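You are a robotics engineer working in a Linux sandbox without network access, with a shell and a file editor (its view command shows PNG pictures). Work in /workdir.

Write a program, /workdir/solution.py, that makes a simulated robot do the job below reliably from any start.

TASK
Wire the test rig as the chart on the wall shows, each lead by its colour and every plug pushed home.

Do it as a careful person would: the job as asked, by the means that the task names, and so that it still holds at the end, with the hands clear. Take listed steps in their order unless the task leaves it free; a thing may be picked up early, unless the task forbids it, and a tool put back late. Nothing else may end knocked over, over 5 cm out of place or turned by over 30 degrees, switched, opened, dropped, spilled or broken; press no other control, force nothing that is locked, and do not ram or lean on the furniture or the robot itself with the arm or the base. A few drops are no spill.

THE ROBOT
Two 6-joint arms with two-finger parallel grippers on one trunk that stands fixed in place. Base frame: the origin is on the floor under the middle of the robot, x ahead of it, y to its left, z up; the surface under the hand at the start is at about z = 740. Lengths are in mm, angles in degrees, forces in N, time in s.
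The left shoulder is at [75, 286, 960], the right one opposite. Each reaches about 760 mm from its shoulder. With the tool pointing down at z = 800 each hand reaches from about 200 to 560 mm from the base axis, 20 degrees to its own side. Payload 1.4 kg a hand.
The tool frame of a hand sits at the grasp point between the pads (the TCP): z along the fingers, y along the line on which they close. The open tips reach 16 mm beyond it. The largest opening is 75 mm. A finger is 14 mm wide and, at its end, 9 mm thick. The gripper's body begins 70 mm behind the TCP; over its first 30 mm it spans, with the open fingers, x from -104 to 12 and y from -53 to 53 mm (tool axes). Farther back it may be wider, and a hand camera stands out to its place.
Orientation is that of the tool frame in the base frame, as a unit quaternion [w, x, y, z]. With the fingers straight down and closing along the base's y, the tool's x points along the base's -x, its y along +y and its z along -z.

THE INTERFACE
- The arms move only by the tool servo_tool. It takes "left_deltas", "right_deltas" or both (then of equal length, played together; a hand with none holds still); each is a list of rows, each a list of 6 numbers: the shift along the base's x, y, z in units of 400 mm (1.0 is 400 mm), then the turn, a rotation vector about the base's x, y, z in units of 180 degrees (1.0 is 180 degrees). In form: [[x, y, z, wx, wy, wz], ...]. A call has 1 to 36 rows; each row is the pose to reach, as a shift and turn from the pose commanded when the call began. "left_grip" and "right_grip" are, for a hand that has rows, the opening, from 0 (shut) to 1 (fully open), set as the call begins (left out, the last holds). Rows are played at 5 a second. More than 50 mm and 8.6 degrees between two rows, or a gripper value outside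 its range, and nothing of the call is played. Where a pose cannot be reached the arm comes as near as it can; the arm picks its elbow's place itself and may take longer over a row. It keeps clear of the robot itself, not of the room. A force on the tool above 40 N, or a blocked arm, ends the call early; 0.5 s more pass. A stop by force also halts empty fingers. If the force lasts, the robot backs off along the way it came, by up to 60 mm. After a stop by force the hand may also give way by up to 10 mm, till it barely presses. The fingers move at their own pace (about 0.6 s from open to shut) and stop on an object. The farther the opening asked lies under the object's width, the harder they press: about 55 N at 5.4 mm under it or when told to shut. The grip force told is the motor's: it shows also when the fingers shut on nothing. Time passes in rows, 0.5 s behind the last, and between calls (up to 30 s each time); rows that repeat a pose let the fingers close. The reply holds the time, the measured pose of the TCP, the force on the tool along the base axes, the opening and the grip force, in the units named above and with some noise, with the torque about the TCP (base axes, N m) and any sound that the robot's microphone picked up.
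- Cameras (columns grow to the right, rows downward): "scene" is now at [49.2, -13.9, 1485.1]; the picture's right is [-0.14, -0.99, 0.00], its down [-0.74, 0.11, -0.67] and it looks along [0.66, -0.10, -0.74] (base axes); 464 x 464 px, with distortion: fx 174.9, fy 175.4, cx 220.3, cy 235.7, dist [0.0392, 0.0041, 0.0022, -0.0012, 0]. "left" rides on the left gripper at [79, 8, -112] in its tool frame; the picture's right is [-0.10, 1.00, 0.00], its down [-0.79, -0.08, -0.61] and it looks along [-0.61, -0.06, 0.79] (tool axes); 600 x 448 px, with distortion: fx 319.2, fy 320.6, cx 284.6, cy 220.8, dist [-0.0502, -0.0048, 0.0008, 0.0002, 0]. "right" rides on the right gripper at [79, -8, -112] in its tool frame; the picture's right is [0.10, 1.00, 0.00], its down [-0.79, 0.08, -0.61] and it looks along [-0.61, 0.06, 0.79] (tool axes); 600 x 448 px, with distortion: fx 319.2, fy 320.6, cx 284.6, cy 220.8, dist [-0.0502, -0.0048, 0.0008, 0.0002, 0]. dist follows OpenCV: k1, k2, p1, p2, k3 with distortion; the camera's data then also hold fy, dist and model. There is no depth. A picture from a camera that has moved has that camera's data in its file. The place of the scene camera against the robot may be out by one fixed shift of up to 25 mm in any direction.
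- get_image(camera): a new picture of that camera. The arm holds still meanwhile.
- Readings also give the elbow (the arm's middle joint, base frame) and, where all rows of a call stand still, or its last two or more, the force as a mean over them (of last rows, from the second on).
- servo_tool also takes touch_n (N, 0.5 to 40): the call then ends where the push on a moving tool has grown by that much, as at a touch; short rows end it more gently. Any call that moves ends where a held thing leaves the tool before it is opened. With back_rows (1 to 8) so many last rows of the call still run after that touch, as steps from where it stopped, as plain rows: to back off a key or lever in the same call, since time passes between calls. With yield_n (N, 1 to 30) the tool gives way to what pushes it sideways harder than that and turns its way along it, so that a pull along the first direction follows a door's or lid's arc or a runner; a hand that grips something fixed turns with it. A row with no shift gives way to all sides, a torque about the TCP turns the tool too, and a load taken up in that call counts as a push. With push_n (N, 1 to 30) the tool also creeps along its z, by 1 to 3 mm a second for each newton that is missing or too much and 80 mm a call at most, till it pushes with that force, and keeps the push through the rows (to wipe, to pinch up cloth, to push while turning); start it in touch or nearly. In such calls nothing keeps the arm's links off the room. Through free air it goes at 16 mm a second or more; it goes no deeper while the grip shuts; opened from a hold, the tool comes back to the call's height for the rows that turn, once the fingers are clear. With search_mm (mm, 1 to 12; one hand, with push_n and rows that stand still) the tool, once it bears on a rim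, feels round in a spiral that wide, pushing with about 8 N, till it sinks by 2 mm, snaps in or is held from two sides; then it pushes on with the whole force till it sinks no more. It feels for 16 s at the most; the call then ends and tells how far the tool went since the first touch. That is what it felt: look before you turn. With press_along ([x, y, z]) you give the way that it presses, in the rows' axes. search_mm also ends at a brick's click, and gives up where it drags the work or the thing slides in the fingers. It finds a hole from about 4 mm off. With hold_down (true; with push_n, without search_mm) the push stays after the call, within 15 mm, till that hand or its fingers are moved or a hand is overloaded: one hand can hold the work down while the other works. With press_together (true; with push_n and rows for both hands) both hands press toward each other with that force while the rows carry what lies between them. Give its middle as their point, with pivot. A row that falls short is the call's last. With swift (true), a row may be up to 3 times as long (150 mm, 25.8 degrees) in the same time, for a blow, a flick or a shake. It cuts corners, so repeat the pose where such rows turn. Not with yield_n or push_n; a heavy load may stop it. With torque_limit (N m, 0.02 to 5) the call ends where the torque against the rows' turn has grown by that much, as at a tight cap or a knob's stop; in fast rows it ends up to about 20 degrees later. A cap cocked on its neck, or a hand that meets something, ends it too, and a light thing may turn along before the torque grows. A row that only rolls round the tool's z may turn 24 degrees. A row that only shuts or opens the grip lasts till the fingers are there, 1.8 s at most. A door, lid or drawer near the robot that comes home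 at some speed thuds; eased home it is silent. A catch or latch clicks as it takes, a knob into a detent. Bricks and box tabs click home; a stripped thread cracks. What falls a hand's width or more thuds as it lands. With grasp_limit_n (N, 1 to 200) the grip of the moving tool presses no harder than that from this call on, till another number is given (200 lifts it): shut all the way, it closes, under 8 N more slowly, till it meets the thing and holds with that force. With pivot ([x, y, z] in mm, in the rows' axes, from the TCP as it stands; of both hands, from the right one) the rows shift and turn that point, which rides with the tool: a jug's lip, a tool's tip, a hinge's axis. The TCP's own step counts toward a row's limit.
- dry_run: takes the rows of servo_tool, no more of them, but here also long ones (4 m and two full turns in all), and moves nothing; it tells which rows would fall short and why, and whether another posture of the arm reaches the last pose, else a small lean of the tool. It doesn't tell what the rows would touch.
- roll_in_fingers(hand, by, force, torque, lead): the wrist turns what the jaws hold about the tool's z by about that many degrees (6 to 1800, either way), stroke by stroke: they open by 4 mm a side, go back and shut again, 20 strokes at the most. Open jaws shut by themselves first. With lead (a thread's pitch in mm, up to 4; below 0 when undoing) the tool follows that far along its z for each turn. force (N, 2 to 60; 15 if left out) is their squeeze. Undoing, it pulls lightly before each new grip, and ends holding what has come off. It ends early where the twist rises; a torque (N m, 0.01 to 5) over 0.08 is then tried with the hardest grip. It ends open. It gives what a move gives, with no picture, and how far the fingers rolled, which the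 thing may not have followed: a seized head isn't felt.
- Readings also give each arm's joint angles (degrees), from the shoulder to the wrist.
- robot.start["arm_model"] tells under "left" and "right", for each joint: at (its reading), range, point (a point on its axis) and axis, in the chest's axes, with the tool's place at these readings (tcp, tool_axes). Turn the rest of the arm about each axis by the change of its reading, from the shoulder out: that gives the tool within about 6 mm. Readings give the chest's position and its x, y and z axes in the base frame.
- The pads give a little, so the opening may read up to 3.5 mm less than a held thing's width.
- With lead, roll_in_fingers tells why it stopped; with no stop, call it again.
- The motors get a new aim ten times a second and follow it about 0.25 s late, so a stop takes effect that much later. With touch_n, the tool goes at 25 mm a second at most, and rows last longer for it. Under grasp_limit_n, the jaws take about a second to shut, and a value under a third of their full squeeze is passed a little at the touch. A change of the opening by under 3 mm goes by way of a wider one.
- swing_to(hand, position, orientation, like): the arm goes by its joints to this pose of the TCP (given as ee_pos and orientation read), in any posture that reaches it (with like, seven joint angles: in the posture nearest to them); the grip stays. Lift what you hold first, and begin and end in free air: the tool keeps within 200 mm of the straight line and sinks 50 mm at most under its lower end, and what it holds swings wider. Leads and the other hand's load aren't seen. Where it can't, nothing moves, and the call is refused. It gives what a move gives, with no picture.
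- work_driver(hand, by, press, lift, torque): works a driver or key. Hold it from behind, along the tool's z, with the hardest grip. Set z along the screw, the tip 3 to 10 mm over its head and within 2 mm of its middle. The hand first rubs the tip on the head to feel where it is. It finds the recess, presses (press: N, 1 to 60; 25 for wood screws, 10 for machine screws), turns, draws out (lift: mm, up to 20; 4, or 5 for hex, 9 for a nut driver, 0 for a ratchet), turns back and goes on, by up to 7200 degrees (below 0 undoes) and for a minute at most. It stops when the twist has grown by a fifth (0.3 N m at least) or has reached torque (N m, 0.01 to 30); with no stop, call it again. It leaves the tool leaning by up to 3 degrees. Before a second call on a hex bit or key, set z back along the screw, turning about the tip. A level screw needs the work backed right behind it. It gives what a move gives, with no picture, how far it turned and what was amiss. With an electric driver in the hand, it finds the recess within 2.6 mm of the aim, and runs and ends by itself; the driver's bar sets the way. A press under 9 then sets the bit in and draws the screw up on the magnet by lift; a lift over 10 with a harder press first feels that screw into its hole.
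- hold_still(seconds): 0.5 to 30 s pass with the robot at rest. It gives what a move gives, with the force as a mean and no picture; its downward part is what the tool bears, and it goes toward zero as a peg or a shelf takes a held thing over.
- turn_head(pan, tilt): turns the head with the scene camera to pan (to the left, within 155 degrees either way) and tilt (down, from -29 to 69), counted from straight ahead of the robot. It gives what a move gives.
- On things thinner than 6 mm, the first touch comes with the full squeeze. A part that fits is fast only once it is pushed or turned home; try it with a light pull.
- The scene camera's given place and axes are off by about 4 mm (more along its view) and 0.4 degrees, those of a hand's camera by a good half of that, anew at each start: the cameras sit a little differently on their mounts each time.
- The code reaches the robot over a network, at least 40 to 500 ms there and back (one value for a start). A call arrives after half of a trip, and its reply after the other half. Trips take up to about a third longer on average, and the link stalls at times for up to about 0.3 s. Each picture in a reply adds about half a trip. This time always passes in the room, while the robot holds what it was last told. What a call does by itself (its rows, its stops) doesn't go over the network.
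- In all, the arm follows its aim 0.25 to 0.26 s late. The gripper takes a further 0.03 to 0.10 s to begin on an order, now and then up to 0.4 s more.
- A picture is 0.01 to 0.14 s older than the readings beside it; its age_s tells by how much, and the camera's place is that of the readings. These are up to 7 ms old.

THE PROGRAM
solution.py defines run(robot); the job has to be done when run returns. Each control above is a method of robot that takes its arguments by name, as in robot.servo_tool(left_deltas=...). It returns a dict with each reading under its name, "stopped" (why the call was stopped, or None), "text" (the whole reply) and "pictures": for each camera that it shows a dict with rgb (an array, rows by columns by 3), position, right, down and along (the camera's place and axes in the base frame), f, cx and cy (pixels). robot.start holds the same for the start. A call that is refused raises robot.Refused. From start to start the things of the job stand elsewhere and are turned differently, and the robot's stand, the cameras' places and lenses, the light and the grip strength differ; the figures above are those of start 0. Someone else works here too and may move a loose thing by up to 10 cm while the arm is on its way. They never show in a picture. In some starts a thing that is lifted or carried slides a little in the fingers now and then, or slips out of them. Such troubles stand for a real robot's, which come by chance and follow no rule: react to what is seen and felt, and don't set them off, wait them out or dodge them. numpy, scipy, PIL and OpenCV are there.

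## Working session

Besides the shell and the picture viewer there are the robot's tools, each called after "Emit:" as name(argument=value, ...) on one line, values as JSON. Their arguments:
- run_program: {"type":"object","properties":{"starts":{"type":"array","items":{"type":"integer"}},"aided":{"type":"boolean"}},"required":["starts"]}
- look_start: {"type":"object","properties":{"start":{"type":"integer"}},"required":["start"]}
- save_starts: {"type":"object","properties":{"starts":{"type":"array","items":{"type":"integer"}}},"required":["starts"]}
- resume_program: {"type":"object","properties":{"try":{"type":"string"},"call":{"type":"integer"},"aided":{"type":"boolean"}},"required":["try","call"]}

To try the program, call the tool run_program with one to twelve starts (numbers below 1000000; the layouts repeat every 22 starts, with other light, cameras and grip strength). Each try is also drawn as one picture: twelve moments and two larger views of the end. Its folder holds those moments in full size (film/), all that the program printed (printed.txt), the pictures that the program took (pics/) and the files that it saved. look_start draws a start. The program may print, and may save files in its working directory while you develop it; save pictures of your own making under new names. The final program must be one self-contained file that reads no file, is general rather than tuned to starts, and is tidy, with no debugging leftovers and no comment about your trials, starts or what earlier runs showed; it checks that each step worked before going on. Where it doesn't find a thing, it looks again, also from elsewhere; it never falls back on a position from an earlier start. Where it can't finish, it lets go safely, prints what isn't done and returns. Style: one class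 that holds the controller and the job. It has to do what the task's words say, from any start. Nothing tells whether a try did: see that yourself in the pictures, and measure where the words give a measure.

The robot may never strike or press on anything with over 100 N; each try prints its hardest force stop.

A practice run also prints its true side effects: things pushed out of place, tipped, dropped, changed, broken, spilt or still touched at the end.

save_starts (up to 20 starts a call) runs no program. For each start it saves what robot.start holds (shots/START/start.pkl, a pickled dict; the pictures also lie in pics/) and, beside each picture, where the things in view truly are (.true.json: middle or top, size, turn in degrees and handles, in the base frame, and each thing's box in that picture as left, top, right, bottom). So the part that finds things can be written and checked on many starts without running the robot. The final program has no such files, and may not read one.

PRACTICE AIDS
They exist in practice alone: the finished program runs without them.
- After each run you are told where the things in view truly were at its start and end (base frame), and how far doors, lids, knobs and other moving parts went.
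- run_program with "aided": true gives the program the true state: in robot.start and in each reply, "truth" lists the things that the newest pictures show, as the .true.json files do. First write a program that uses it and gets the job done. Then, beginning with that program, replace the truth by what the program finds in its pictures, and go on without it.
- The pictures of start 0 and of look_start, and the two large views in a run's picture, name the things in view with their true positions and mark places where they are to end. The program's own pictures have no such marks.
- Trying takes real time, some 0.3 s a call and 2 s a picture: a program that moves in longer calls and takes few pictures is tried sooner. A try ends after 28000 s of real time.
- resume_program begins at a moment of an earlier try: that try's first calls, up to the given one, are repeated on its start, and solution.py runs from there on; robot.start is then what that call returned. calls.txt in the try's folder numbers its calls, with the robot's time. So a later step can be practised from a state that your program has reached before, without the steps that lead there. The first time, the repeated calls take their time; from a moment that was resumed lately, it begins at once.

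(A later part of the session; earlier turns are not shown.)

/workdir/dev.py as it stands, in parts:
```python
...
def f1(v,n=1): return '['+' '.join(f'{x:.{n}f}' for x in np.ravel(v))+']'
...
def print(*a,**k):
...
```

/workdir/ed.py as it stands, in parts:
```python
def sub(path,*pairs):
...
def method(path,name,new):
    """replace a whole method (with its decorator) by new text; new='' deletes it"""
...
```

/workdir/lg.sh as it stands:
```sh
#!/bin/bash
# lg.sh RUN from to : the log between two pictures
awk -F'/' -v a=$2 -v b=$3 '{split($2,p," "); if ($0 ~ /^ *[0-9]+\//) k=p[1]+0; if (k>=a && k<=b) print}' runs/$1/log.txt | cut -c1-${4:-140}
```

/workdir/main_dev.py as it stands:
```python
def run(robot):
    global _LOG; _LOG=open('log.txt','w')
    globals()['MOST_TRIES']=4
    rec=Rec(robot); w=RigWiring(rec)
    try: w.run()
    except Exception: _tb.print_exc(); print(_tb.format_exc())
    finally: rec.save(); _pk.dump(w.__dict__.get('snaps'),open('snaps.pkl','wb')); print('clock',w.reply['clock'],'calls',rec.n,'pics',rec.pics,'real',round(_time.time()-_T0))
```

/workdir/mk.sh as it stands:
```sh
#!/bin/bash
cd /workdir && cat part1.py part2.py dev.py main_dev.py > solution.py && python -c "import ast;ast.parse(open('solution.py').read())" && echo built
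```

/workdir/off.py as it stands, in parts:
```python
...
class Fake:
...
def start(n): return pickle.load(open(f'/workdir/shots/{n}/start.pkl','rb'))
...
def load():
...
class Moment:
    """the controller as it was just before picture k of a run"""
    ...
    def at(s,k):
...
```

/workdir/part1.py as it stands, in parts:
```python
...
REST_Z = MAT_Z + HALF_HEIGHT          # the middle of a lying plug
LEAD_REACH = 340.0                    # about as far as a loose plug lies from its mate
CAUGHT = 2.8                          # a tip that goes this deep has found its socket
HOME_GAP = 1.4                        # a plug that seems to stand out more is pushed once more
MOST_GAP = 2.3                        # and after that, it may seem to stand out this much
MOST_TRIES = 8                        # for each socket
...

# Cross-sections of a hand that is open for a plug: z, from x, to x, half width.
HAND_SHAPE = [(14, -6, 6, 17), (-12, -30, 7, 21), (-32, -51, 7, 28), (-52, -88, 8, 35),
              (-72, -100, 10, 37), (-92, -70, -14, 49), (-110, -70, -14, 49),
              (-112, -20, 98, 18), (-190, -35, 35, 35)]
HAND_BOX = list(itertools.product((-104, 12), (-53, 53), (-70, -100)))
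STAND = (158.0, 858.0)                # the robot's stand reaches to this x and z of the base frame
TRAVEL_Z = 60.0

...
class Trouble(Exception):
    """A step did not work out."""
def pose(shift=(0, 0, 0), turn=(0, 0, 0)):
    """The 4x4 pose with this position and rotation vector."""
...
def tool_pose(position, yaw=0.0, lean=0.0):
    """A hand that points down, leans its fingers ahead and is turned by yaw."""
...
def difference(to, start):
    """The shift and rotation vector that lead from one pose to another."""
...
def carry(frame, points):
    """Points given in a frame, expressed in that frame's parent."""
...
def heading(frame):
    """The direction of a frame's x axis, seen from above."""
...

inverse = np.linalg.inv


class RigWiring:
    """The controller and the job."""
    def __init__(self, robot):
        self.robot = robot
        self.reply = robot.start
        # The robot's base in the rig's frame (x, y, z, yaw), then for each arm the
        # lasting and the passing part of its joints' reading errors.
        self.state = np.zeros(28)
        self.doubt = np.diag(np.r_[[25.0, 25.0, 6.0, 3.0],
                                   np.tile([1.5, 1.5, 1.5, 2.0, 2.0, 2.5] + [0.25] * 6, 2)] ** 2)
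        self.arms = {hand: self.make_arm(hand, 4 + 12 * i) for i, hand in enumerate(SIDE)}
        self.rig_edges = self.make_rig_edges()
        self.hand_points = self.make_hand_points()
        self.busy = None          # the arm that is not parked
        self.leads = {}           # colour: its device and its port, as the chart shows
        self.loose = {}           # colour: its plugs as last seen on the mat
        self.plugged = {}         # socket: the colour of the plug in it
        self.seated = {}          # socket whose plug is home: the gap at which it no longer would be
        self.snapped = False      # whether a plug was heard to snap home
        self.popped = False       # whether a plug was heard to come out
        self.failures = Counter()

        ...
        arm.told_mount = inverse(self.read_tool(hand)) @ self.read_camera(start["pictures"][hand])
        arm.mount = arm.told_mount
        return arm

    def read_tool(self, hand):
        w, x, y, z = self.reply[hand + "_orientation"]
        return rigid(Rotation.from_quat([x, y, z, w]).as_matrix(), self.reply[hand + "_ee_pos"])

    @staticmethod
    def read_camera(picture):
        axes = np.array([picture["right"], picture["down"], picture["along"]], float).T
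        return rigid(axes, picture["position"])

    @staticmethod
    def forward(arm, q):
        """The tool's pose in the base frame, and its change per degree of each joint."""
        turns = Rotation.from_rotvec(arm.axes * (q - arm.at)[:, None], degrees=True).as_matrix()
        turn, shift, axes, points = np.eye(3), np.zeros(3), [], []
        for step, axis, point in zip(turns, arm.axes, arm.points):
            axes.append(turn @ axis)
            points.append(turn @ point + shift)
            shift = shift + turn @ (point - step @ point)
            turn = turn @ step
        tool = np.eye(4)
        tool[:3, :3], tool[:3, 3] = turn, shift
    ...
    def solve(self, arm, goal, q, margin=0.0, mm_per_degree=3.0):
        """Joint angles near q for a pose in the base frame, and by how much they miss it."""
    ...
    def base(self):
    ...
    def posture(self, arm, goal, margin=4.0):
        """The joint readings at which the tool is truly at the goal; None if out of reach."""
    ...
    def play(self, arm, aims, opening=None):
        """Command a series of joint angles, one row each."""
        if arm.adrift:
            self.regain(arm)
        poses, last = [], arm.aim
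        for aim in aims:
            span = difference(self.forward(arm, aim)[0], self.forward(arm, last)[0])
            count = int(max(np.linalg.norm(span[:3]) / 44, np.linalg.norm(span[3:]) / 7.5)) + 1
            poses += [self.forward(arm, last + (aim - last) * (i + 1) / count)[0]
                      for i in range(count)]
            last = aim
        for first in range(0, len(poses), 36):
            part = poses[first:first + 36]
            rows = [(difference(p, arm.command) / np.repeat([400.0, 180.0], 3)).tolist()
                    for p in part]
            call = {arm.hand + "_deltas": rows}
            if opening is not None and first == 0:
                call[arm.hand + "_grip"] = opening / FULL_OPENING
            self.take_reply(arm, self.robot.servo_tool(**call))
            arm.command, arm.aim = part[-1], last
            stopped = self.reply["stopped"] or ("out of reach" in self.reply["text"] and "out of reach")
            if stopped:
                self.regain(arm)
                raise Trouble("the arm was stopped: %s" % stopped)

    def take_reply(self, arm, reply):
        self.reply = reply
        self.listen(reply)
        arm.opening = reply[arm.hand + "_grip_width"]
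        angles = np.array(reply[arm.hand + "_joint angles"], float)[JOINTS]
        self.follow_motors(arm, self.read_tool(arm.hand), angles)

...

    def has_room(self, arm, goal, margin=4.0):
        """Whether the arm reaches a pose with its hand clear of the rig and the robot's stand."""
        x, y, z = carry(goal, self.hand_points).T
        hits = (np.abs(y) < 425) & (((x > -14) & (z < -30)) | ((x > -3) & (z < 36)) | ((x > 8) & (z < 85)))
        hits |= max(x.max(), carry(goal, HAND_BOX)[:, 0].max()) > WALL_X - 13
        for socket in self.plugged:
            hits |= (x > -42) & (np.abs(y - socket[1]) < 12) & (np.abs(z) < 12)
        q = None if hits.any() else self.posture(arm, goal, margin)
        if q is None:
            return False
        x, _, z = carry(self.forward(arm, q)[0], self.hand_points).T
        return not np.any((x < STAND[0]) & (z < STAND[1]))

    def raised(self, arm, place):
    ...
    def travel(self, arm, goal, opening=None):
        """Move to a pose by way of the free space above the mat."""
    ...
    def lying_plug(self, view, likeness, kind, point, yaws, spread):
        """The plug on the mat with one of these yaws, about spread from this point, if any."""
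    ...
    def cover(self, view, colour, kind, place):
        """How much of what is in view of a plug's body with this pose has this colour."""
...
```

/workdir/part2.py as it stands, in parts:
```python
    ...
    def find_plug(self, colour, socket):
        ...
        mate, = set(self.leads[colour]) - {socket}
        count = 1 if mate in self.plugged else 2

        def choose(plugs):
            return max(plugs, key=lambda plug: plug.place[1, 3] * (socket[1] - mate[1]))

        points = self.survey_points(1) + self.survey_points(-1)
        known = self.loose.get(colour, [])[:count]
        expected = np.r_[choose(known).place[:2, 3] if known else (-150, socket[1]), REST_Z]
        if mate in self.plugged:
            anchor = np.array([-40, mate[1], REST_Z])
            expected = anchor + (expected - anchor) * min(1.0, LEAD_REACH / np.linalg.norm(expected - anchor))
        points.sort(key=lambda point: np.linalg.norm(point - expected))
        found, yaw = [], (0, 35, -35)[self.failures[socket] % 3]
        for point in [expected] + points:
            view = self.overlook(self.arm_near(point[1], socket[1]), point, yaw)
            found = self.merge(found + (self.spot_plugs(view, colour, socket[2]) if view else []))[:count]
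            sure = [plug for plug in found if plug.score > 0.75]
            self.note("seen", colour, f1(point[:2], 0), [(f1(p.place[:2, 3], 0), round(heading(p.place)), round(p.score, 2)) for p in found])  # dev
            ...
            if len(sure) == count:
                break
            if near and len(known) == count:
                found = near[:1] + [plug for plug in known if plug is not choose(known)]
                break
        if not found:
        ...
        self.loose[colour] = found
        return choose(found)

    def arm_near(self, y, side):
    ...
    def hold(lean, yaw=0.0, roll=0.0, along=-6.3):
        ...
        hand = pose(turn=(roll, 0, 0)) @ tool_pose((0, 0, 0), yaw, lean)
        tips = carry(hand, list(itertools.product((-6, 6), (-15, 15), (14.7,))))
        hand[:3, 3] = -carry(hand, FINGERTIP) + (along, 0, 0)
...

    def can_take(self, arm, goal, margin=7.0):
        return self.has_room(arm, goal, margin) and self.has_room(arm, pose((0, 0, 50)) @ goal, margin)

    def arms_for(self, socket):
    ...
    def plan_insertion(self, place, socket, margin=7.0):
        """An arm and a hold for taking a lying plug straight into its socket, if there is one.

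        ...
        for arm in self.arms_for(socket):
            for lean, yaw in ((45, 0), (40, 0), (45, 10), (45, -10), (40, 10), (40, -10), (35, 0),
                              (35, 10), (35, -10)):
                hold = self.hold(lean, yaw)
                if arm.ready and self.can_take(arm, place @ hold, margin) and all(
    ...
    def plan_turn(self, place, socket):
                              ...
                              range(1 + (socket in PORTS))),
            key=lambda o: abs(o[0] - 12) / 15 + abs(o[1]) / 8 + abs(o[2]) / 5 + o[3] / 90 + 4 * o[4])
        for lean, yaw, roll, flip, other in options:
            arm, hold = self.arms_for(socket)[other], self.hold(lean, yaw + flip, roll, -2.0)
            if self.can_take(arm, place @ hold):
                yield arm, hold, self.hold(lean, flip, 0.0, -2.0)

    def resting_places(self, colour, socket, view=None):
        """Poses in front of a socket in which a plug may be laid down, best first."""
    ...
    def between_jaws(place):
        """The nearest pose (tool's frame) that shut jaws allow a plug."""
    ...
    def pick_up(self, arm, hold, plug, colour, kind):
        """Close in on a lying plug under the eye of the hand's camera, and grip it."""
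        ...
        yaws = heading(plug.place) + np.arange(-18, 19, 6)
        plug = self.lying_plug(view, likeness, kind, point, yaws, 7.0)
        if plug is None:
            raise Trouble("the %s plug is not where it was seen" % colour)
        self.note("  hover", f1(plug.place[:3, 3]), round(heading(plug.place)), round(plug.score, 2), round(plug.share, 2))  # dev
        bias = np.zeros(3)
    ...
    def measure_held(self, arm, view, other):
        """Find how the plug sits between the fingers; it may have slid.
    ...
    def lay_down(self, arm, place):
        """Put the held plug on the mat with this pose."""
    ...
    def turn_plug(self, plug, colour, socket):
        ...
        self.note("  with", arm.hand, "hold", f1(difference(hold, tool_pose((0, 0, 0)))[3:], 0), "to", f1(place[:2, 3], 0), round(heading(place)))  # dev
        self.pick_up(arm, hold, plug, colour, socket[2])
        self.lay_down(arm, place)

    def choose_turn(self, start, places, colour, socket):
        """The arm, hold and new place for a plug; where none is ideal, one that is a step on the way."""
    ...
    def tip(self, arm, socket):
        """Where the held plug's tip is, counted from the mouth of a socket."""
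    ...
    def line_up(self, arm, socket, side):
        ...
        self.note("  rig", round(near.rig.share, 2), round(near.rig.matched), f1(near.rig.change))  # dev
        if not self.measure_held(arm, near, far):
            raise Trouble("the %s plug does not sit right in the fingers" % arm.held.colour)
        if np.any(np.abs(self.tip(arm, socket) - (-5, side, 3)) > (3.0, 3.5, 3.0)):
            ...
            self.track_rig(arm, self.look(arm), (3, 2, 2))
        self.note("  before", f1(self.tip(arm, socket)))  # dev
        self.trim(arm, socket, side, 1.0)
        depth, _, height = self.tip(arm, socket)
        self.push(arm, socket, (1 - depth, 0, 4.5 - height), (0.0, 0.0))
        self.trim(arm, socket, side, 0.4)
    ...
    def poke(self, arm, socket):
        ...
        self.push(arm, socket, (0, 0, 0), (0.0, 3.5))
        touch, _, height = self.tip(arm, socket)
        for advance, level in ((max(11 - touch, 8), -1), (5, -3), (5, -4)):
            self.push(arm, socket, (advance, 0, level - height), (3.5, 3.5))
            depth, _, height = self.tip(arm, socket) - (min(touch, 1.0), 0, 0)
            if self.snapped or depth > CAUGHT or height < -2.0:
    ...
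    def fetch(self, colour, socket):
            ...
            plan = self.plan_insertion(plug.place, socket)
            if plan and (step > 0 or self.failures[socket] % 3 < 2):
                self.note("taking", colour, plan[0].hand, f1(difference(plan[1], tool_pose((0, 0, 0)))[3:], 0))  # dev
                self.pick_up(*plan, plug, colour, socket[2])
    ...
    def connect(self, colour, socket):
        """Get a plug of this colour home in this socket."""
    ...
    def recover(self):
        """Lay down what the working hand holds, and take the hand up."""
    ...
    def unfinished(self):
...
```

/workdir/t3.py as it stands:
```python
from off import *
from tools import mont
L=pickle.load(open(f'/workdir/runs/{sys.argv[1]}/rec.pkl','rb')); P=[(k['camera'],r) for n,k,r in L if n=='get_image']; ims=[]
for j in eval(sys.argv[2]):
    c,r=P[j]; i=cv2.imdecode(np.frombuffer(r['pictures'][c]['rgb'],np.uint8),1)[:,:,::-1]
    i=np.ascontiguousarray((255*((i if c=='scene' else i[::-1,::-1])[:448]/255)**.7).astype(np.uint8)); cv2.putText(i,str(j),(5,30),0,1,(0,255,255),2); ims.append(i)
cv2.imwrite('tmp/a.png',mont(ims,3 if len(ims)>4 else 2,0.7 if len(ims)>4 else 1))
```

View /workdir/tmp/a.png

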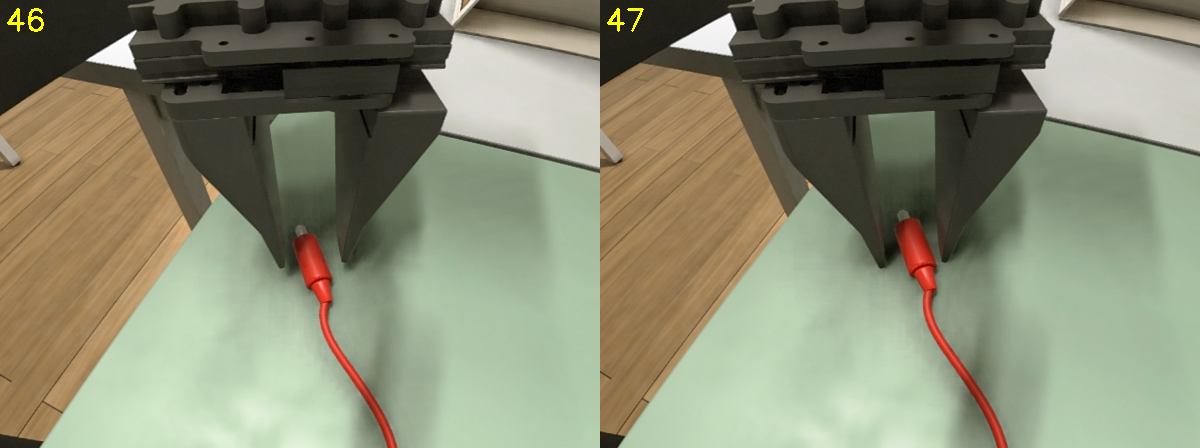

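```bash
cd /workdir; cp part1.py old/part1_024.py; cp part2.py old/part2_024.py; cat > tmp/e1.py <<'E'
from ed import *
sub('part1.py',
'''# Cross-sections of a hand that is open for a plug: z, from x, to x, half width.
HAND_SHAPE = [(14, -6, 6, 17), (-12, -30, 7, 21), (-32, -51, 7, 28), (-52, -88, 8, 35),
              (-72, -100, 10, 37), (-92, -70, -14, 49), (-110, -70, -14, 49),
              (-112, -20, 98, 18), (-190, -35, 35, 35)]
''','''# A hand that is open for a plug: its fingers, body, camera and wrist, each by
# its cross-sections (z, from x, to x, half width).
HAND_SHAPE = [[(15, -6, 6, 18), (-12, -30, 7, 27), (-32, -51, 7, 35), (-50, -94, 8, 40), (-70, -100, 10, 37)],
              [(-65, -70, -16, 52), (-115, -70, -16, 52)],
              [(-106, 60, 88, 15), (-126, -20, 102, 15)],
              [(-100, -35, 15, 30), (-190, -35, 35, 35)]]
''',
'''STAND = (158.0, 858.0)                # the robot's stand reaches to this x and z of the base frame
''','''STAND = (168.0, 824.0, 36.0)          # the beam of the robot's stand (base frame): front, middle z, half height
STAND_ROOM = 35.0                     # a plug that lies nearer to the beam is hard to take
''',
'''LEAD_REACH = 340.0                    # about as far as a loose plug lies from its mate
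''','''LEAD_REACH = 340.0                    # about as far as a loose plug lies from its mate
TOW = 100.0                           # how far a badly lying plug is pulled by its lead
''',
'''        for aim in aims:
            span = difference(''','''        for aim in aims:
            aim = self.off_stand(arm, aim)
            span = difference(''',
'''    def take_reply(self, arm, reply):''','''    def stand_gap(self, tool):
        """How much nearer to the robot's stand a hand with this pose (base frame) may come."""
        x, _, z = carry(tool, self.hand_points).T
        front, middle, half = STAND
        return np.min(x + 3 * np.maximum(np.abs(z - middle) - half, 0)) - front

    def off_stand(self, arm, q):
        """These joint angles, or ones nearby that keep the hand off the robot's stand."""
        tool = self.forward(arm, q)[0]
        lack = min(-self.stand_gap(tool), 20.0)
        return self.solve(arm, pose((lack, 0, 0)) @ tool, q)[0] if lack > 0.05 else q

    def take_reply(self, arm, reply):''')
method('part1.py','make_hand_points','''    @staticmethod
    def make_hand_points():
        points = []
        for part in HAND_SHAPE:
            rings = [[(x, y, z) for x in np.linspace(low, high, 5) for y in (-half, 0, half)]
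                     for z, low, high, half in part]
            points += [np.linspace(a, b, 4).reshape(-1, 3) for a, b in zip(rings, rings[1:])]
        return np.vstack(points)
''')
sub('part1.py','def has_room(self, arm, goal, margin=4.0):','def has_room(self, arm, goal, margin=4.0, gap=0.0):',
'''        if q is None:
            return False
        x, _, z = carry(self.forward(arm, q)[0], self.hand_points).T
        return not np.any((x < STAND[0]) & (z < STAND[1]))
''','''        return q is not None and self.stand_gap(self.forward(arm, q)[0]) > gap
''')
sub('part2.py','(-6, 6), (-15, 15), (14.7,)','(-6, 6), (-3, 3), (14.7,)',
'''    def can_take(self, arm, goal, margin=7.0):
        return self.has_room(arm, goal, margin) and self.has_room(arm, pose((0, 0, 50)) @ goal, margin)
''','''    def can_take(self, arm, goal, margin=7.0, gap=8.0):
        return all(self.has_room(arm, pose((0, 0, height)) @ goal, margin, gap) for height in (0, 50))
''',
'''            for lean, yaw in ((45, 0), (40, 0), (45, 10), (45, -10), (40, 10), (40, -10), (35, 0),
                              (35, 10), (35, -10)):
''','''            for lean, yaw in ((45, 0), (45, 10), (45, -10), (40, 0), (40, 10), (40, -10)):
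''',
'''abs(o[1]) / 8 + abs(o[2]) / 5 +''','''abs(o[1]) / 6 + abs(o[2]) / 6 +''',
'''        for lean, yaw, roll, flip, other in options:
            arm, hold = self.arms_for(socket)[other], self.hold(lean, yaw + flip, roll, -2.0)
            if self.can_take(arm, place @ hold):
''','''        for gap, (lean, yaw, roll, flip, other) in itertools.product((8.0, 2.0, -4.0), options):
            arm, hold = self.arms_for(socket)[other], self.hold(lean, yaw + flip, roll, -2.0)
            if self.can_take(arm, place @ hold, gap=gap):
''',
'''        plug = self.lying_plug(view, likeness, kind, point, yaws, 7.0)
        if plug is None:
            raise Trouble("the %s plug is not where it was seen" % colour)
''','''        found = self.lying_plug(view, likeness, kind, point, yaws, 7.0)
        if found is None and self.cover(view, colour, kind, plug.place) < 0.3:
            raise Trouble("the %s plug is not where it was seen" % colour)
        plug = found or plug
''',
'''        self.pick_up(arm, hold, plug, colour, socket[2])
        self.lay_down(arm, place)
''','''        stuck = self.stuck_mate(plug, colour)
        self.pick_up(arm, hold, plug, colour, socket[2])
        if stuck:
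            self.tow(arm, stuck)
        self.lay_down(arm, place)

    def cramped(self, plug):
        """By how much a lying plug is too near to the robot's stand."""
        return max(STAND[0] + STAND_ROOM - carry(inverse(self.base()), plug.place[:3, 3])[0], 0.0)

    def stuck_mate(self, plug, colour):
        """The other plug of this lead, if it had better be pulled away from the stand."""
        return next((other for other in self.loose[colour] if self.cramped(other) > self.cramped(plug)), None)

    def tow(self, arm, mate):
        """Pull the other plug of the held lead away from the robot's stand."""
        side = np.sign((self.tool(arm) - mate.place)[1, 3])
        for yaw in (50, 55, 60, 65, 70):
            toward = pose(mate.place[:3, 3], (0, 0, side * yaw))
            goal = toward @ pose((LEAD_REACH + TOW, 0, TRAVEL_Z - REST_Z)) @ inverse(arm.held.place)
            if goal[0, 3] < -70 and self.has_room(arm, goal):
                self.note("  towing", yaw, f1(goal[:3, 3], 0))  # dev
                self.travel(arm, goal)
                mate.place = toward @ pose((TOW, 0, 0), (0, 0, 180))
                return
''',
'''            if plan and (step > 0 or self.failures[socket] % 3 < 2):
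''','''            settled = step > 0 or not (self.failures[socket] % 3 == 2 or self.stuck_mate(plug, colour))
            if plan and settled:
''',
'''        if not self.measure_held(arm, near, far):
''','''        if not (self.measure_held(arm, near, far) and 32 < lean_of(self.aim(arm, socket, 0)) < 64):
''',
'''        self.note("  before", f1(self.tip(arm, socket)))  # dev
''','''        self.note("  before", f1(self.tip(arm, socket)))  # dev
        if np.linalg.norm(self.tip(arm, socket) - (-5, side, 3)) > 12:
            raise Trouble("something holds the %s plug back" % arm.held.colour)
''',
'''        touch, _, height = self.tip(arm, socket)
''','''        touch, _, height = self.tip(arm, socket)
        if touch < -4.0:
            raise Trouble("something holds the %s plug back" % arm.held.colour)
''',
'''
        def choose(plugs):
            return max(plugs, key=lambda plug: plug.place[1, 3] * (socket[1] - mate[1]))

        points''','''        points''',
'''        expected = np.r_[choose(known).place[:2, 3] if known else (-150, socket[1]), REST_Z]
''','''        last = self.meant_for(known, colour, socket)
        expected = np.r_[last.place[:2, 3] if last else (-150, socket[1]), REST_Z]
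''','if plug is not choose(known)]','if plug is not last]',
'''        return choose(found)
''','''        return self.meant_for(found, colour, socket)

    def meant_for(self, plugs, colour, socket):
        """Of a lead's plugs the one on the side of this socket, if there is any."""
        mate, = set(self.leads[colour]) - {socket}
        return max(plugs, key=lambda plug: plug.place[1, 3] * (socket[1] - mate[1]), default=None)
''')
sub('part1.py','''inverse = np.linalg.inv
''','''def lean_of(tool):
    """How far a hand that faces the rig leans its fingers ahead."""
    return np.degrees(np.arctan2(tool[0, 2], -tool[2, 2]))


inverse = np.linalg.inv
''')
method('part2.py','wire','''    def rank(self, colour, socket):
        """Sorts the plugs into the order of the work.

        What has failed twice waits. The rest goes side by side and lead by lead,
        from the rig outward, and so that no lead comes to hang over loose plugs.
        """
        device, port = self.leads[colour]
        low, high = sorted((device[1], port[1]))
        below = sum(plug.place[0, 3] > -150 and low - 25 < plug.place[1, 3] < high + 25
                    for other, plugs in self.loose.items() if other != colour for plug in plugs)
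        own = self.loose.get(colour, [])
        plug = self.meant_for(own, colour, socket)
        return (self.failures[socket] // 2, -np.sign(device[1]), not {device, port} & set(self.seated), below,
                -np.mean([plug.place[0, 3] for plug in own] or [-400]),
                self.cramped(plug) if plug else 0.0, socket is port)

    def wire(self):
        """Connect plug after plug. What fails is tried again later."""
        while True:
            due = [job for job in self.unfinished() if self.failures[job[1]] < MOST_TRIES]
            if not due:
                return
            colour, socket = min(due, key=lambda job: self.rank(*job))
            self.mark(colour, socket)  # dev
            try:
                self.connect(colour, socket)
            except Trouble as trouble:
                print("%s plug for %s: %s" % (colour, socket[0], trouble))
                self.failures[socket] += 1
                self.recover()
''')
E
cat ed.py; PYTHONPATH=. python tmp/e1.py && ./mk.sh; grep -n -B2 -A8 'def make_hand_points' part1.py; cat runs/02[34]_start*/log.txt | grep 'push 3.5' | awk '{print $0}' | sed 's/.*push 3.5 \[//' | awk '$1<-2{print $1}' | tr '\n' ' '; cat runs/02[34]_start*/log.txt | grep before | sed 's/.*\[//; s/\]//' | awk '{d=sqrt(($1+5)^2+$2^2+($3-3)^2); if(d>6) printf "%.0f ", d}'
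```

```text
def sub(path,*pairs):
    s=open(path).read()
    for a,b in zip(pairs[::2],pairs[1::2]):
        assert s.count(a)==1,(s.count(a),a)
        s=s.replace(a,b)
    open(path,'w').write(s)
def method(path,name,new):
    """replace a whole method (with its decorator) by new text; new='' deletes it"""
    import re
    s=open(path).read()
    m=re.search(r'(    @staticmethod\n)?    def %s\(.*?(?=\n    @staticmethod|\n    def |\n    # ---|\Z)'%name,s,re.S)
    assert m,name
    s=s[:m.start()]+(new.strip('\n')+'\n' if new else '')+s[m.end()+(0 if new else 1):]
    open(path,'w').write(s)
built
424-
425-    @staticmethod
426:    def make_hand_points():
427-        points = []
428-        for part in HAND_SHAPE:
429-            rings = [[(x, y, z) for x in np.linspace(low, high, 5) for y in (-half, 0, half)]
430-                     for z, low, high, half in part]
431-            points += [np.linspace(a, b, 4).reshape(-1, 3) for a, b in zip(rings, rings[1:])]
432-        return np.vstack(points)
433-
434-    def has_room(self, arm, goal, margin=4.0, gap=0.0):
-4.2 -2.6 -5.3 -5.2 -3.9 -2.9 -4.4 -4.5 -4.7 -4.2 -4.7 -4.9 -4.8 -4.8 -4.9 -5.3 -5.2 -5.4 -5.4 -2.3 -2.5 -2.5 -6.4 -6.5 -5.2 -2.9 6 36 34 8 8 9 7 7 
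```

```bash
cd /workdir; for f in runs/02[34]_start*/log.txt; do [ $f = runs/024_start12/log.txt ] && continue; grep -H -E -B3 -A4 'push 3.5 \[-[3-9]' $f | sed 's/runs.//; s/.log.txt//' | cut -c1-120; done | head -70
```

```text
023_start2- 276/ 82   before [-4.9 0.1 2.8]
023_start2- 277/ 82   push 0.0 [-4.2 0.2 1.7] T[485 -390 783] -91.0 87
023_start2- 277/ 82   trimmed [-4.2 0.2 1.7] T[485 -390 783] -91.0 87
023_start2: 278/ 82   push 3.5 [-4.2 0.8 1.4] T[486 -390 783] -91.0 87
023_start2- 279/ 82   heard snap
023_start2- 279/ 82   push 3.5 [2.6 1.0 0.5] T[492 -390 783] -91.0 85
023_start2- 280/ 82   push 17.5 [3.9 0.4 0.7] T[493 -390 783] -91.0 85
023_start2- 281/ 82   push 3.5 [4.5 0.6 1.2] T[493 -390 783] -91.0 86
023_start4- 304/ 86   before [-4.9 -0.8 4.2]
023_start4- 305/ 86   push 0.0 [-5.2 -0.5 0.6] T[485 -441 781] -93.0 90
023_start4- 306/ 86   trimmed [-5.1 -0.3 -0.5] T[485 -441 780] -93.0 90
023_start4: 307/ 86   push 3.5 [-5.3 0.1 -0.5] T[485 -440 781] -93.0 90
023_start4: 308/ 86   push 3.5 [-5.2 -0.3 -4.4] T[485 -441 779] -92.0 92
023_start4- 310/ 87   rig 0.86 593 [-0.5 0.0] [0.2 -0.7 0.2 -0.0 -0.1 -0.0]
023_start4- 312/ 88   rig 0.86 468 [-0.3 0.6 -0.2 0.1 0.1 0.1]
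023_start4- 312/ 88   held 0.82 61 [0.2 0.9 -4.4]
023_start4- 312/ 88   before [-4.7 -1.2 5.2]
023_start4- 314/ 88   push 0.0 [-4.3 -0.9 1.8] T[485 -441 781] -90.0 93
023_start4- 315/ 88   trimmed [-3.8 0.0 1.8] T[486 -440 781] -91.0 93
023_start4: 316/ 88   push 3.5 [-3.9 0.5 1.9] T[486 -440 781] -91.0 92
023_start4- 317/ 88   heard snap
023_start4- 317/ 88   push 3.5 [3.1 1.4 1.5] T[493 -440 782] -91.0 91
023_start4- 318/ 88   push 17.5 [4.0 1.0 1.7] T[494 -440 782] -91.0 90
023_start4- 319/ 88   push 3.5 [4.2 1.0 2.3] T[494 -440 782] -91.0 90
024_start11- 231/ 72   before [-5.6 -0.9 3.3]
024_start11- 232/ 72   push 0.0 [-4.4 -0.4 2.2] T[435 -340 782] -91.0 89
024_start11- 232/ 72   trimmed [-4.4 -0.4 2.2] T[435 -340 782] -91.0 89
024_start11: 233/ 72   push 3.5 [-4.4 -0.1 1.9] T[436 -340 782] -91.0 89
024_start11- 234/ 72   heard snap
024_start11- 234/ 72   push 3.5 [3.6 -0.3 0.2] T[444 -340 782] -90.0 91
024_start11- 235/ 72   push 17.5 [3.7 -0.4 -0.1] T[444 -340 782] -90.0 91
024_start11- 236/ 72   push 3.5 [4.2 -0.3 1.1] T[444 -340 782] -90.0 91
024_start6- 306/ 89   before [-6.2 -1.0 0.6]
024_start6- 308/ 89   push 0.0 [-6.1 -0.5 -0.4] T[435 -441 780] -93.0 88
024_start6- 312/ 89   trimmed [-6.0 -0.3 -0.5] T[435 -440 781] -93.0 88
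024_start6: 313/ 89   push 3.5 [-6.4 -0.3 -0.7] T[435 -440 781] -93.0 88
024_start6: 314/ 89   push 3.5 [-6.5 -0.4 -9.7] T[436 -440 776] -93.0 100
024_start6- 316/ 90   rig 0.71 515 [-0.2 3.2] [-0.1 -0.1 -0.0 -0.1 0.0 -0.0]
024_start6- 318/ 91   rig 0.85 465 [-0.4 0.7 -0.3 0.0 0.1 0.0]
024_start6- 318/ 91   held 1.0 68 [-0.0 3.6 -15.4]
024_start6- 318/ 91   again [-6.7 -0.9 11.4]
024_start6- 320/ 92   before [-6.3 0.3 1.0]
024_start6- 321/ 92   push 0.0 [-5.2 0.1 1.6] T[436 -439 781] -91.0 93
024_start6- 321/ 92   trimmed [-5.2 0.1 1.6] T[436 -439 781] -91.0 93
024_start6: 322/ 92   push 3.5 [-5.2 0.4 1.0] T[436 -439 781] -91.0 93
024_start6- 323/ 92   push 3.5 [-2.0 0.5 -0.8] T[439 -439 780] -92.0 94
024_start6- 324/ 92   heard snap
024_start6- 324/ 92   push 17.5 [2.2 0.3 0.2] T[443 -439 781] -92.0 93
024_start6- 325/ 92   push 3.5 [2.8 0.2 1.0] T[443 -439 781] -92.0 93
```

```bash
cd /workdir; cat > t49.py <<'E'
import glob,re,sys,collections
T=collections.defaultdict(list)
for f in sorted(sum([glob.glob(f'runs/{p}_start*/log.txt') for p in sys.argv[1:]],[])):
    s=None;prev=''
    for l in open(f):
        if '=====' in l: s=l.split('=====')[1].split()[1]; first=True
        if 'push 3.5' in l and 'trimmed' in prev and first:
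            T[s].append(float(l.split('[')[1].split()[0])); first=False
        prev=l
for s,v in T.items(): print(s,' '.join(f'{x:.1f}' for x in v))
E
python t49.py 023 024; ./lg.sh 024_start11 67 73 150; python t3.py 024_start11 "[69,70,71,72]"
```

```text
SONAR 0.3 4.6 0.1 0.2 0.1 0.4 0.5 -0.6 -0.6 -0.5 1.0 0.4 -0.5
A -0.2 -0.2 0.0 1.2 1.1 0.7 -0.7 0.2 1.3 -0.4 5.8 1.0 0.6
JOYSTICK -0.6 -1.6 0.5 -0.9 0.1 0.8 0.1 0.2 0.6 1.2 -1.0 1.8 -0.2 1.3
B 0.0 -0.0 1.3 2.8 1.5 -0.9 2.0 1.4 -0.2 -0.5 -0.1 1.0 -1.5 2.2 -0.0 1.4
BATTERY 3.6 4.7 6.1 4.2 6.9 3.2 3.1 5.3 1.2 2.2 3.9
POWER 3.4 1.2 2.8 1.6 5.8 1.6 -0.6 2.5 1.7 3.2 0.8 0.1
SPEAKER 3.9 2.5 3.6 -0.1 0.8 1.7 3.3 -0.2 3.8 2.1 2.3 -0.2 0.4 2.7 -0.5
SOUND 4.3 4.5 2.4 1.8 1.7 5.9 1.6 4.6 3.9 2.8 4.1 2.2 2.9
CAMERA -1.0 -1.4 -4.2 -2.6 -5.3 -2.9 -4.4 -4.5 -1.5 -2.3 -2.5 -6.4 -1.7 -0.3
USB -0.6 -0.3 -1.0 2.5 0.0 -0.9 0.1 1.7 -0.6 0.1 1.5 -0.9 -0.9 -2.9
SERVO 0.4 0.7 1.2 -0.6 0.8 0.4 1.4 -0.2 -0.2 -1.1 -0.6 3.6 1.9 -1.3
D -0.2 -1.3 -1.2 -0.4 0.4 3.9 0.0 1.3 0.5 -0.1 0.1
 219/ 67 seen white [-173 -389] [('[-173 -388]', -86, np.float64(1.11))]
 219/ 67 taking white right [0 -45 0]
 221/ 68   hover [-172.2 -383.1 -32.1] -87 1.11 0.9
 223/ 69   at 14 [-172.6 -383.2 -33.8] -86 0.72 miss [-0.7 0.4 13.5]
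 225/ 70   at 0 [-172.3 -384.0 -33.7] -87 0.74 miss [0.4 0.4 -0.4]
 226/ 70   width 15.5 51.0
 229/ 71   rig 0.84 576 [-0.5 -0.2] [0.5 -0.7 -0.8 -0.1 0.1 -0.0]
 231/ 72   rig 0.88 475 [0.2 0.3 -0.2 -0.0 -0.0 0.0]
 231/ 72   held 0.9 64 [-0.1 0.7 -0.3]
 231/ 72   before [-5.6 -0.9 3.3]
 232/ 72   push 0.0 [-4.4 -0.4 2.2] T[435 -340 782] -91.0 89
 232/ 72   trimmed [-4.4 -0.4 2.2] T[435 -340 782] -91.0 89
 233/ 72   push 3.5 [-4.4 -0.1 1.9] T[436 -340 782] -91.0 89
 234/ 72   heard snap
 234/ 72   push 3.5 [3.6 -0.3 0.2] T[444 -340 782] -90.0 91
 235/ 72   push 17.5 [3.7 -0.4 -0.1] T[444 -340 782] -90.0 91
 236/ 72   push 3.5 [4.2 -0.3 1.1] T[444 -340 782] -90.0 91
 240/ 73   gap CAMERA [(0.9, 0.86), (1.0, 0.86), (1.0, 0.87), (7.3, 0.47), (8.6, 0.48)] cover 0.98 rig 0.66 T[444 -340 782] -90.0 90
 240/ 73   inspect CAMERA [0 0 80] 0.66 236 [0.1 -0.1 0.6 -0.1 -0.0 0.2]
 240/ 73 ===== white USB clock 533.1 real 750
```

View /workdir/tmp/a.png

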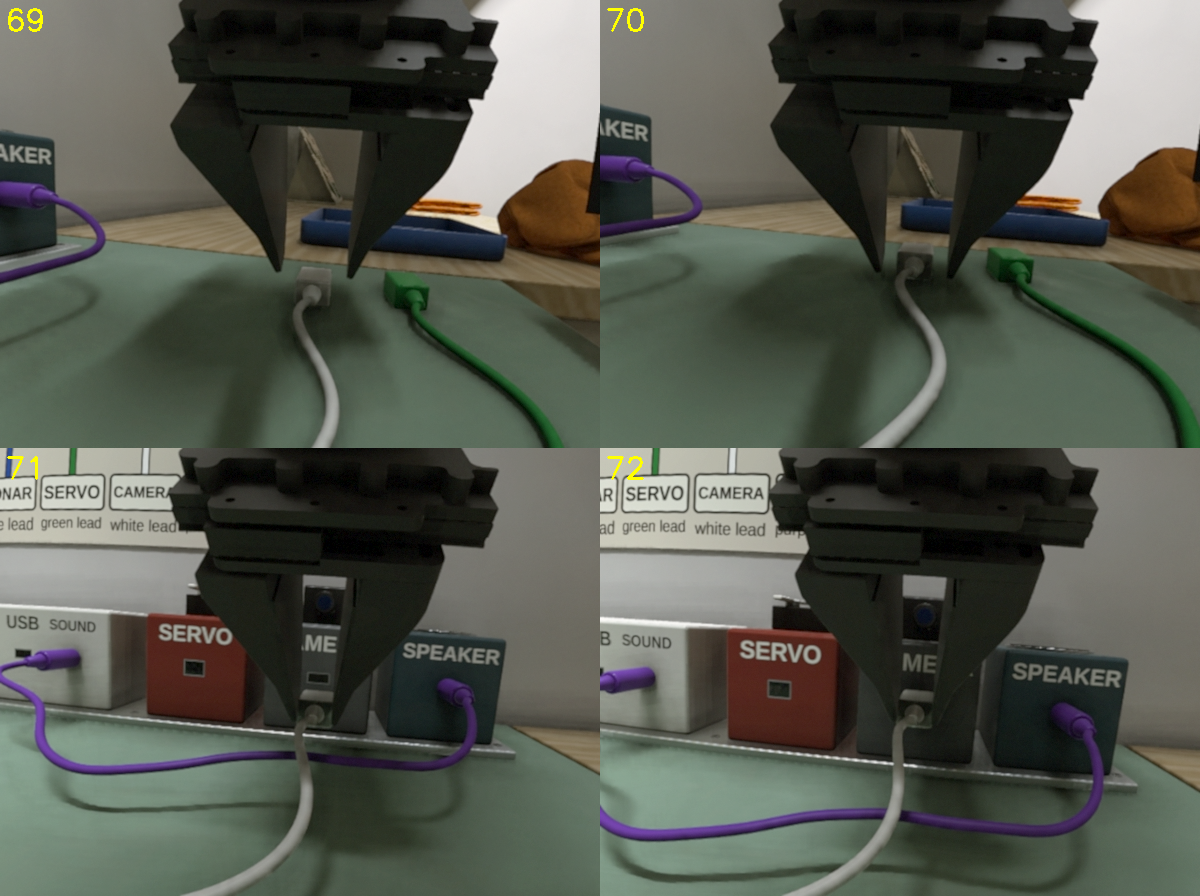

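```bash
cd /workdir; cat > tmp/e1.py <<'E'
from ed import *
sub('part2.py','''        if touch < -4.0:
            raise Trouble("something holds the %s plug back" % arm.held.colour)
''','')
E
PYTHONPATH=. python tmp/e1.py && ./mk.sh; cat > t50.py <<'E'
from off import *
g=load(); globals().update(g)
import json,glob,time
M=Moment('024_start11',g); w0,_,_=M.at(20); leads=w0.leads
rigs={1:(507.5,-100),5:(507.5,-150),6:(457.5,-150),10:(457.5,-50),11:(457.5,-50),13:(457.5,-100),14:(457.5,-50),16:(457.5,-100),19:(457.5,-50),20:(457.5,-50)}
for n,(x,y) in rigs.items():
    w=RigWiring(Fake(start(n))); w.leads=leads; w.state[:4]=(-x,-y,-782.5,0); w.note=lambda *a:print('      ',*a)
    for a in w.arms.values(): a.ready=True
    T=json.load(open(glob.glob(f'shots/{n}/pics/*scene*.true.json')[0]))['things']
    print('layout',n)
    for c,socks in leads.items():
        P=[w.base()@pose(t['centre'],(0,0,t['yaw']+90)) for t in T if t['name']==c+' plug']
        if len(P)<2: continue
        for p in P: p[2,3]=REST_Z
        w.loose[c]=[SimpleNamespace(place=p) for p in P]
        for s in socks:
            pl=w.meant_for(w.loose[c],c,s); p=pl.place; t=time.time()
            if p[0,3]+x>245: continue
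            plan=w.plan_insertion(p,s)
            if plan: o=f'direct {plan[0].hand} {f1(difference(plan[1],tool_pose((0,0,0)))[3:],0)}'
            else:
                try:
                    arm,hold,place=w.choose_turn(p,w.resting_places(c,s),c,s); q=w.posture(arm,p@hold)
                    o=f'turn {arm.hand} {f1(difference(hold,tool_pose((0,0,0)))[3:],0)} gap {w.stand_gap(w.forward(arm,q)[0]):.0f} -> {f1(place[:2,3],0)} {heading(place):.0f}'
                    m=w.stuck_mate(pl,c)
                    if m:
                        arm.held=SimpleNamespace(place=w.between_jaws(inverse(hold))); arm.link=arm.q=arm.aim=q; w.travel=lambda *a:None; w.tow(arm,SimpleNamespace(place=m.place)); arm.held=None
                except Trouble as e: o=str(e)
            print('  ',c,s[0],f1(p[:2,3]+(x,y),0),round(heading(p)),o,round(time.time()-t,1))
E
python t50.py
```

```text
built
layout 1
   red BATTERY [233 380] 90 direct left [0 -45 0] 0.0
   red POWER [233 30] -90 direct left [0 -45 0] 0.0
layout 5
   red POWER [242 -81] -93 direct left [0 -45 0] 0.0
   green SERVO [235 -517] -92 direct right [0 -45 0] 0.0
layout 6
   red BATTERY [210 263] 89 turn left [20 -15 -3] gap 21 -> [-120 342] 40 1.6
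   red POWER [204 -87] -91 turn left [-20 -15 3] gap 15 -> [-120 150] -40 2.7
   green SERVO [226 -533] -85 turn right [0 15 0] gap 10 -> [-120 -178] -40 0.7
   green D [196 -181] 95 turn right [20 2 -12] gap 8 -> [-120 -70] 40 4.1
layout 10
   green SERVO [189 -453] -99 turn right [-20 -30 5] gap 3 -> [-120 -178] -40 4.2
   green D [245 -104] 81 direct right [0 -45 0] 0.0
layout 11
   green SERVO [237 -448] -82 direct right [-4 -45 -9] 0.0
   green D [188 -99] 98 turn right [23 -32 6] gap 4 -> [-120 -70] 40 10.3
layout 13
   red BATTERY [224 214] 88 turn left [10 0 0] gap 19 -> [-120 342] 40 0.8
   red POWER [210 -136] -92 turn left [-20 -15 3] gap 21 -> [-120 150] -40 3.6
layout 14
         towing 65 [-88 445 72]
   red BATTERY [211 349] 86 turn left [20 -15 -3] gap 21 -> [-120 342] 40 1.1
   red POWER [186 1] -94 turn left [-20 -15 3] gap -3 -> [-120 150] -40 13.8
   green D [228 -93] 94 direct right [0 -45 0] 0.0
layout 16
         towing 65 [-80 404 72]
   red BATTERY [219 259] 86 turn left [10 -15 -1] gap 14 -> [-120 342] 40 0.6
   red POWER [194 -90] -94 turn left [-23 -32 -6] gap 10 -> [-120 150] -40 6.8
layout 19
   red BATTERY [244 363] 84 direct left [0 -45 0] 0.0
   red POWER [210 15] -96 turn left [-20 -15 3] gap 21 -> [-120 150] -40 1.7
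   green SERVO [189 -432] -99 turn right [-20 -30 5] gap 3 -> [-120 -178] -40 6.0
layout 20
   red POWER [230 19] -94 direct left [0 -45 0] 0.0
         towing 65 [-90 354 72]
   yellow JOYSTICK [204 262] 87 turn left [20 -15 -3] gap 14 -> [-120 260] 40 1.9
   yellow B [184 -90] -93 turn left [-20 2 12] gap -3 -> [-120 70] -40 14.5
   green SERVO [226 -422] -95 direct right [-4 -45 -9] 0.0
```

```bash
cd /workdir; sed -i "s/MOST_TRIES'\]=4/MOST_TRIES']=6/" main_dev.py; ./mk.sh
```

```text
built
```

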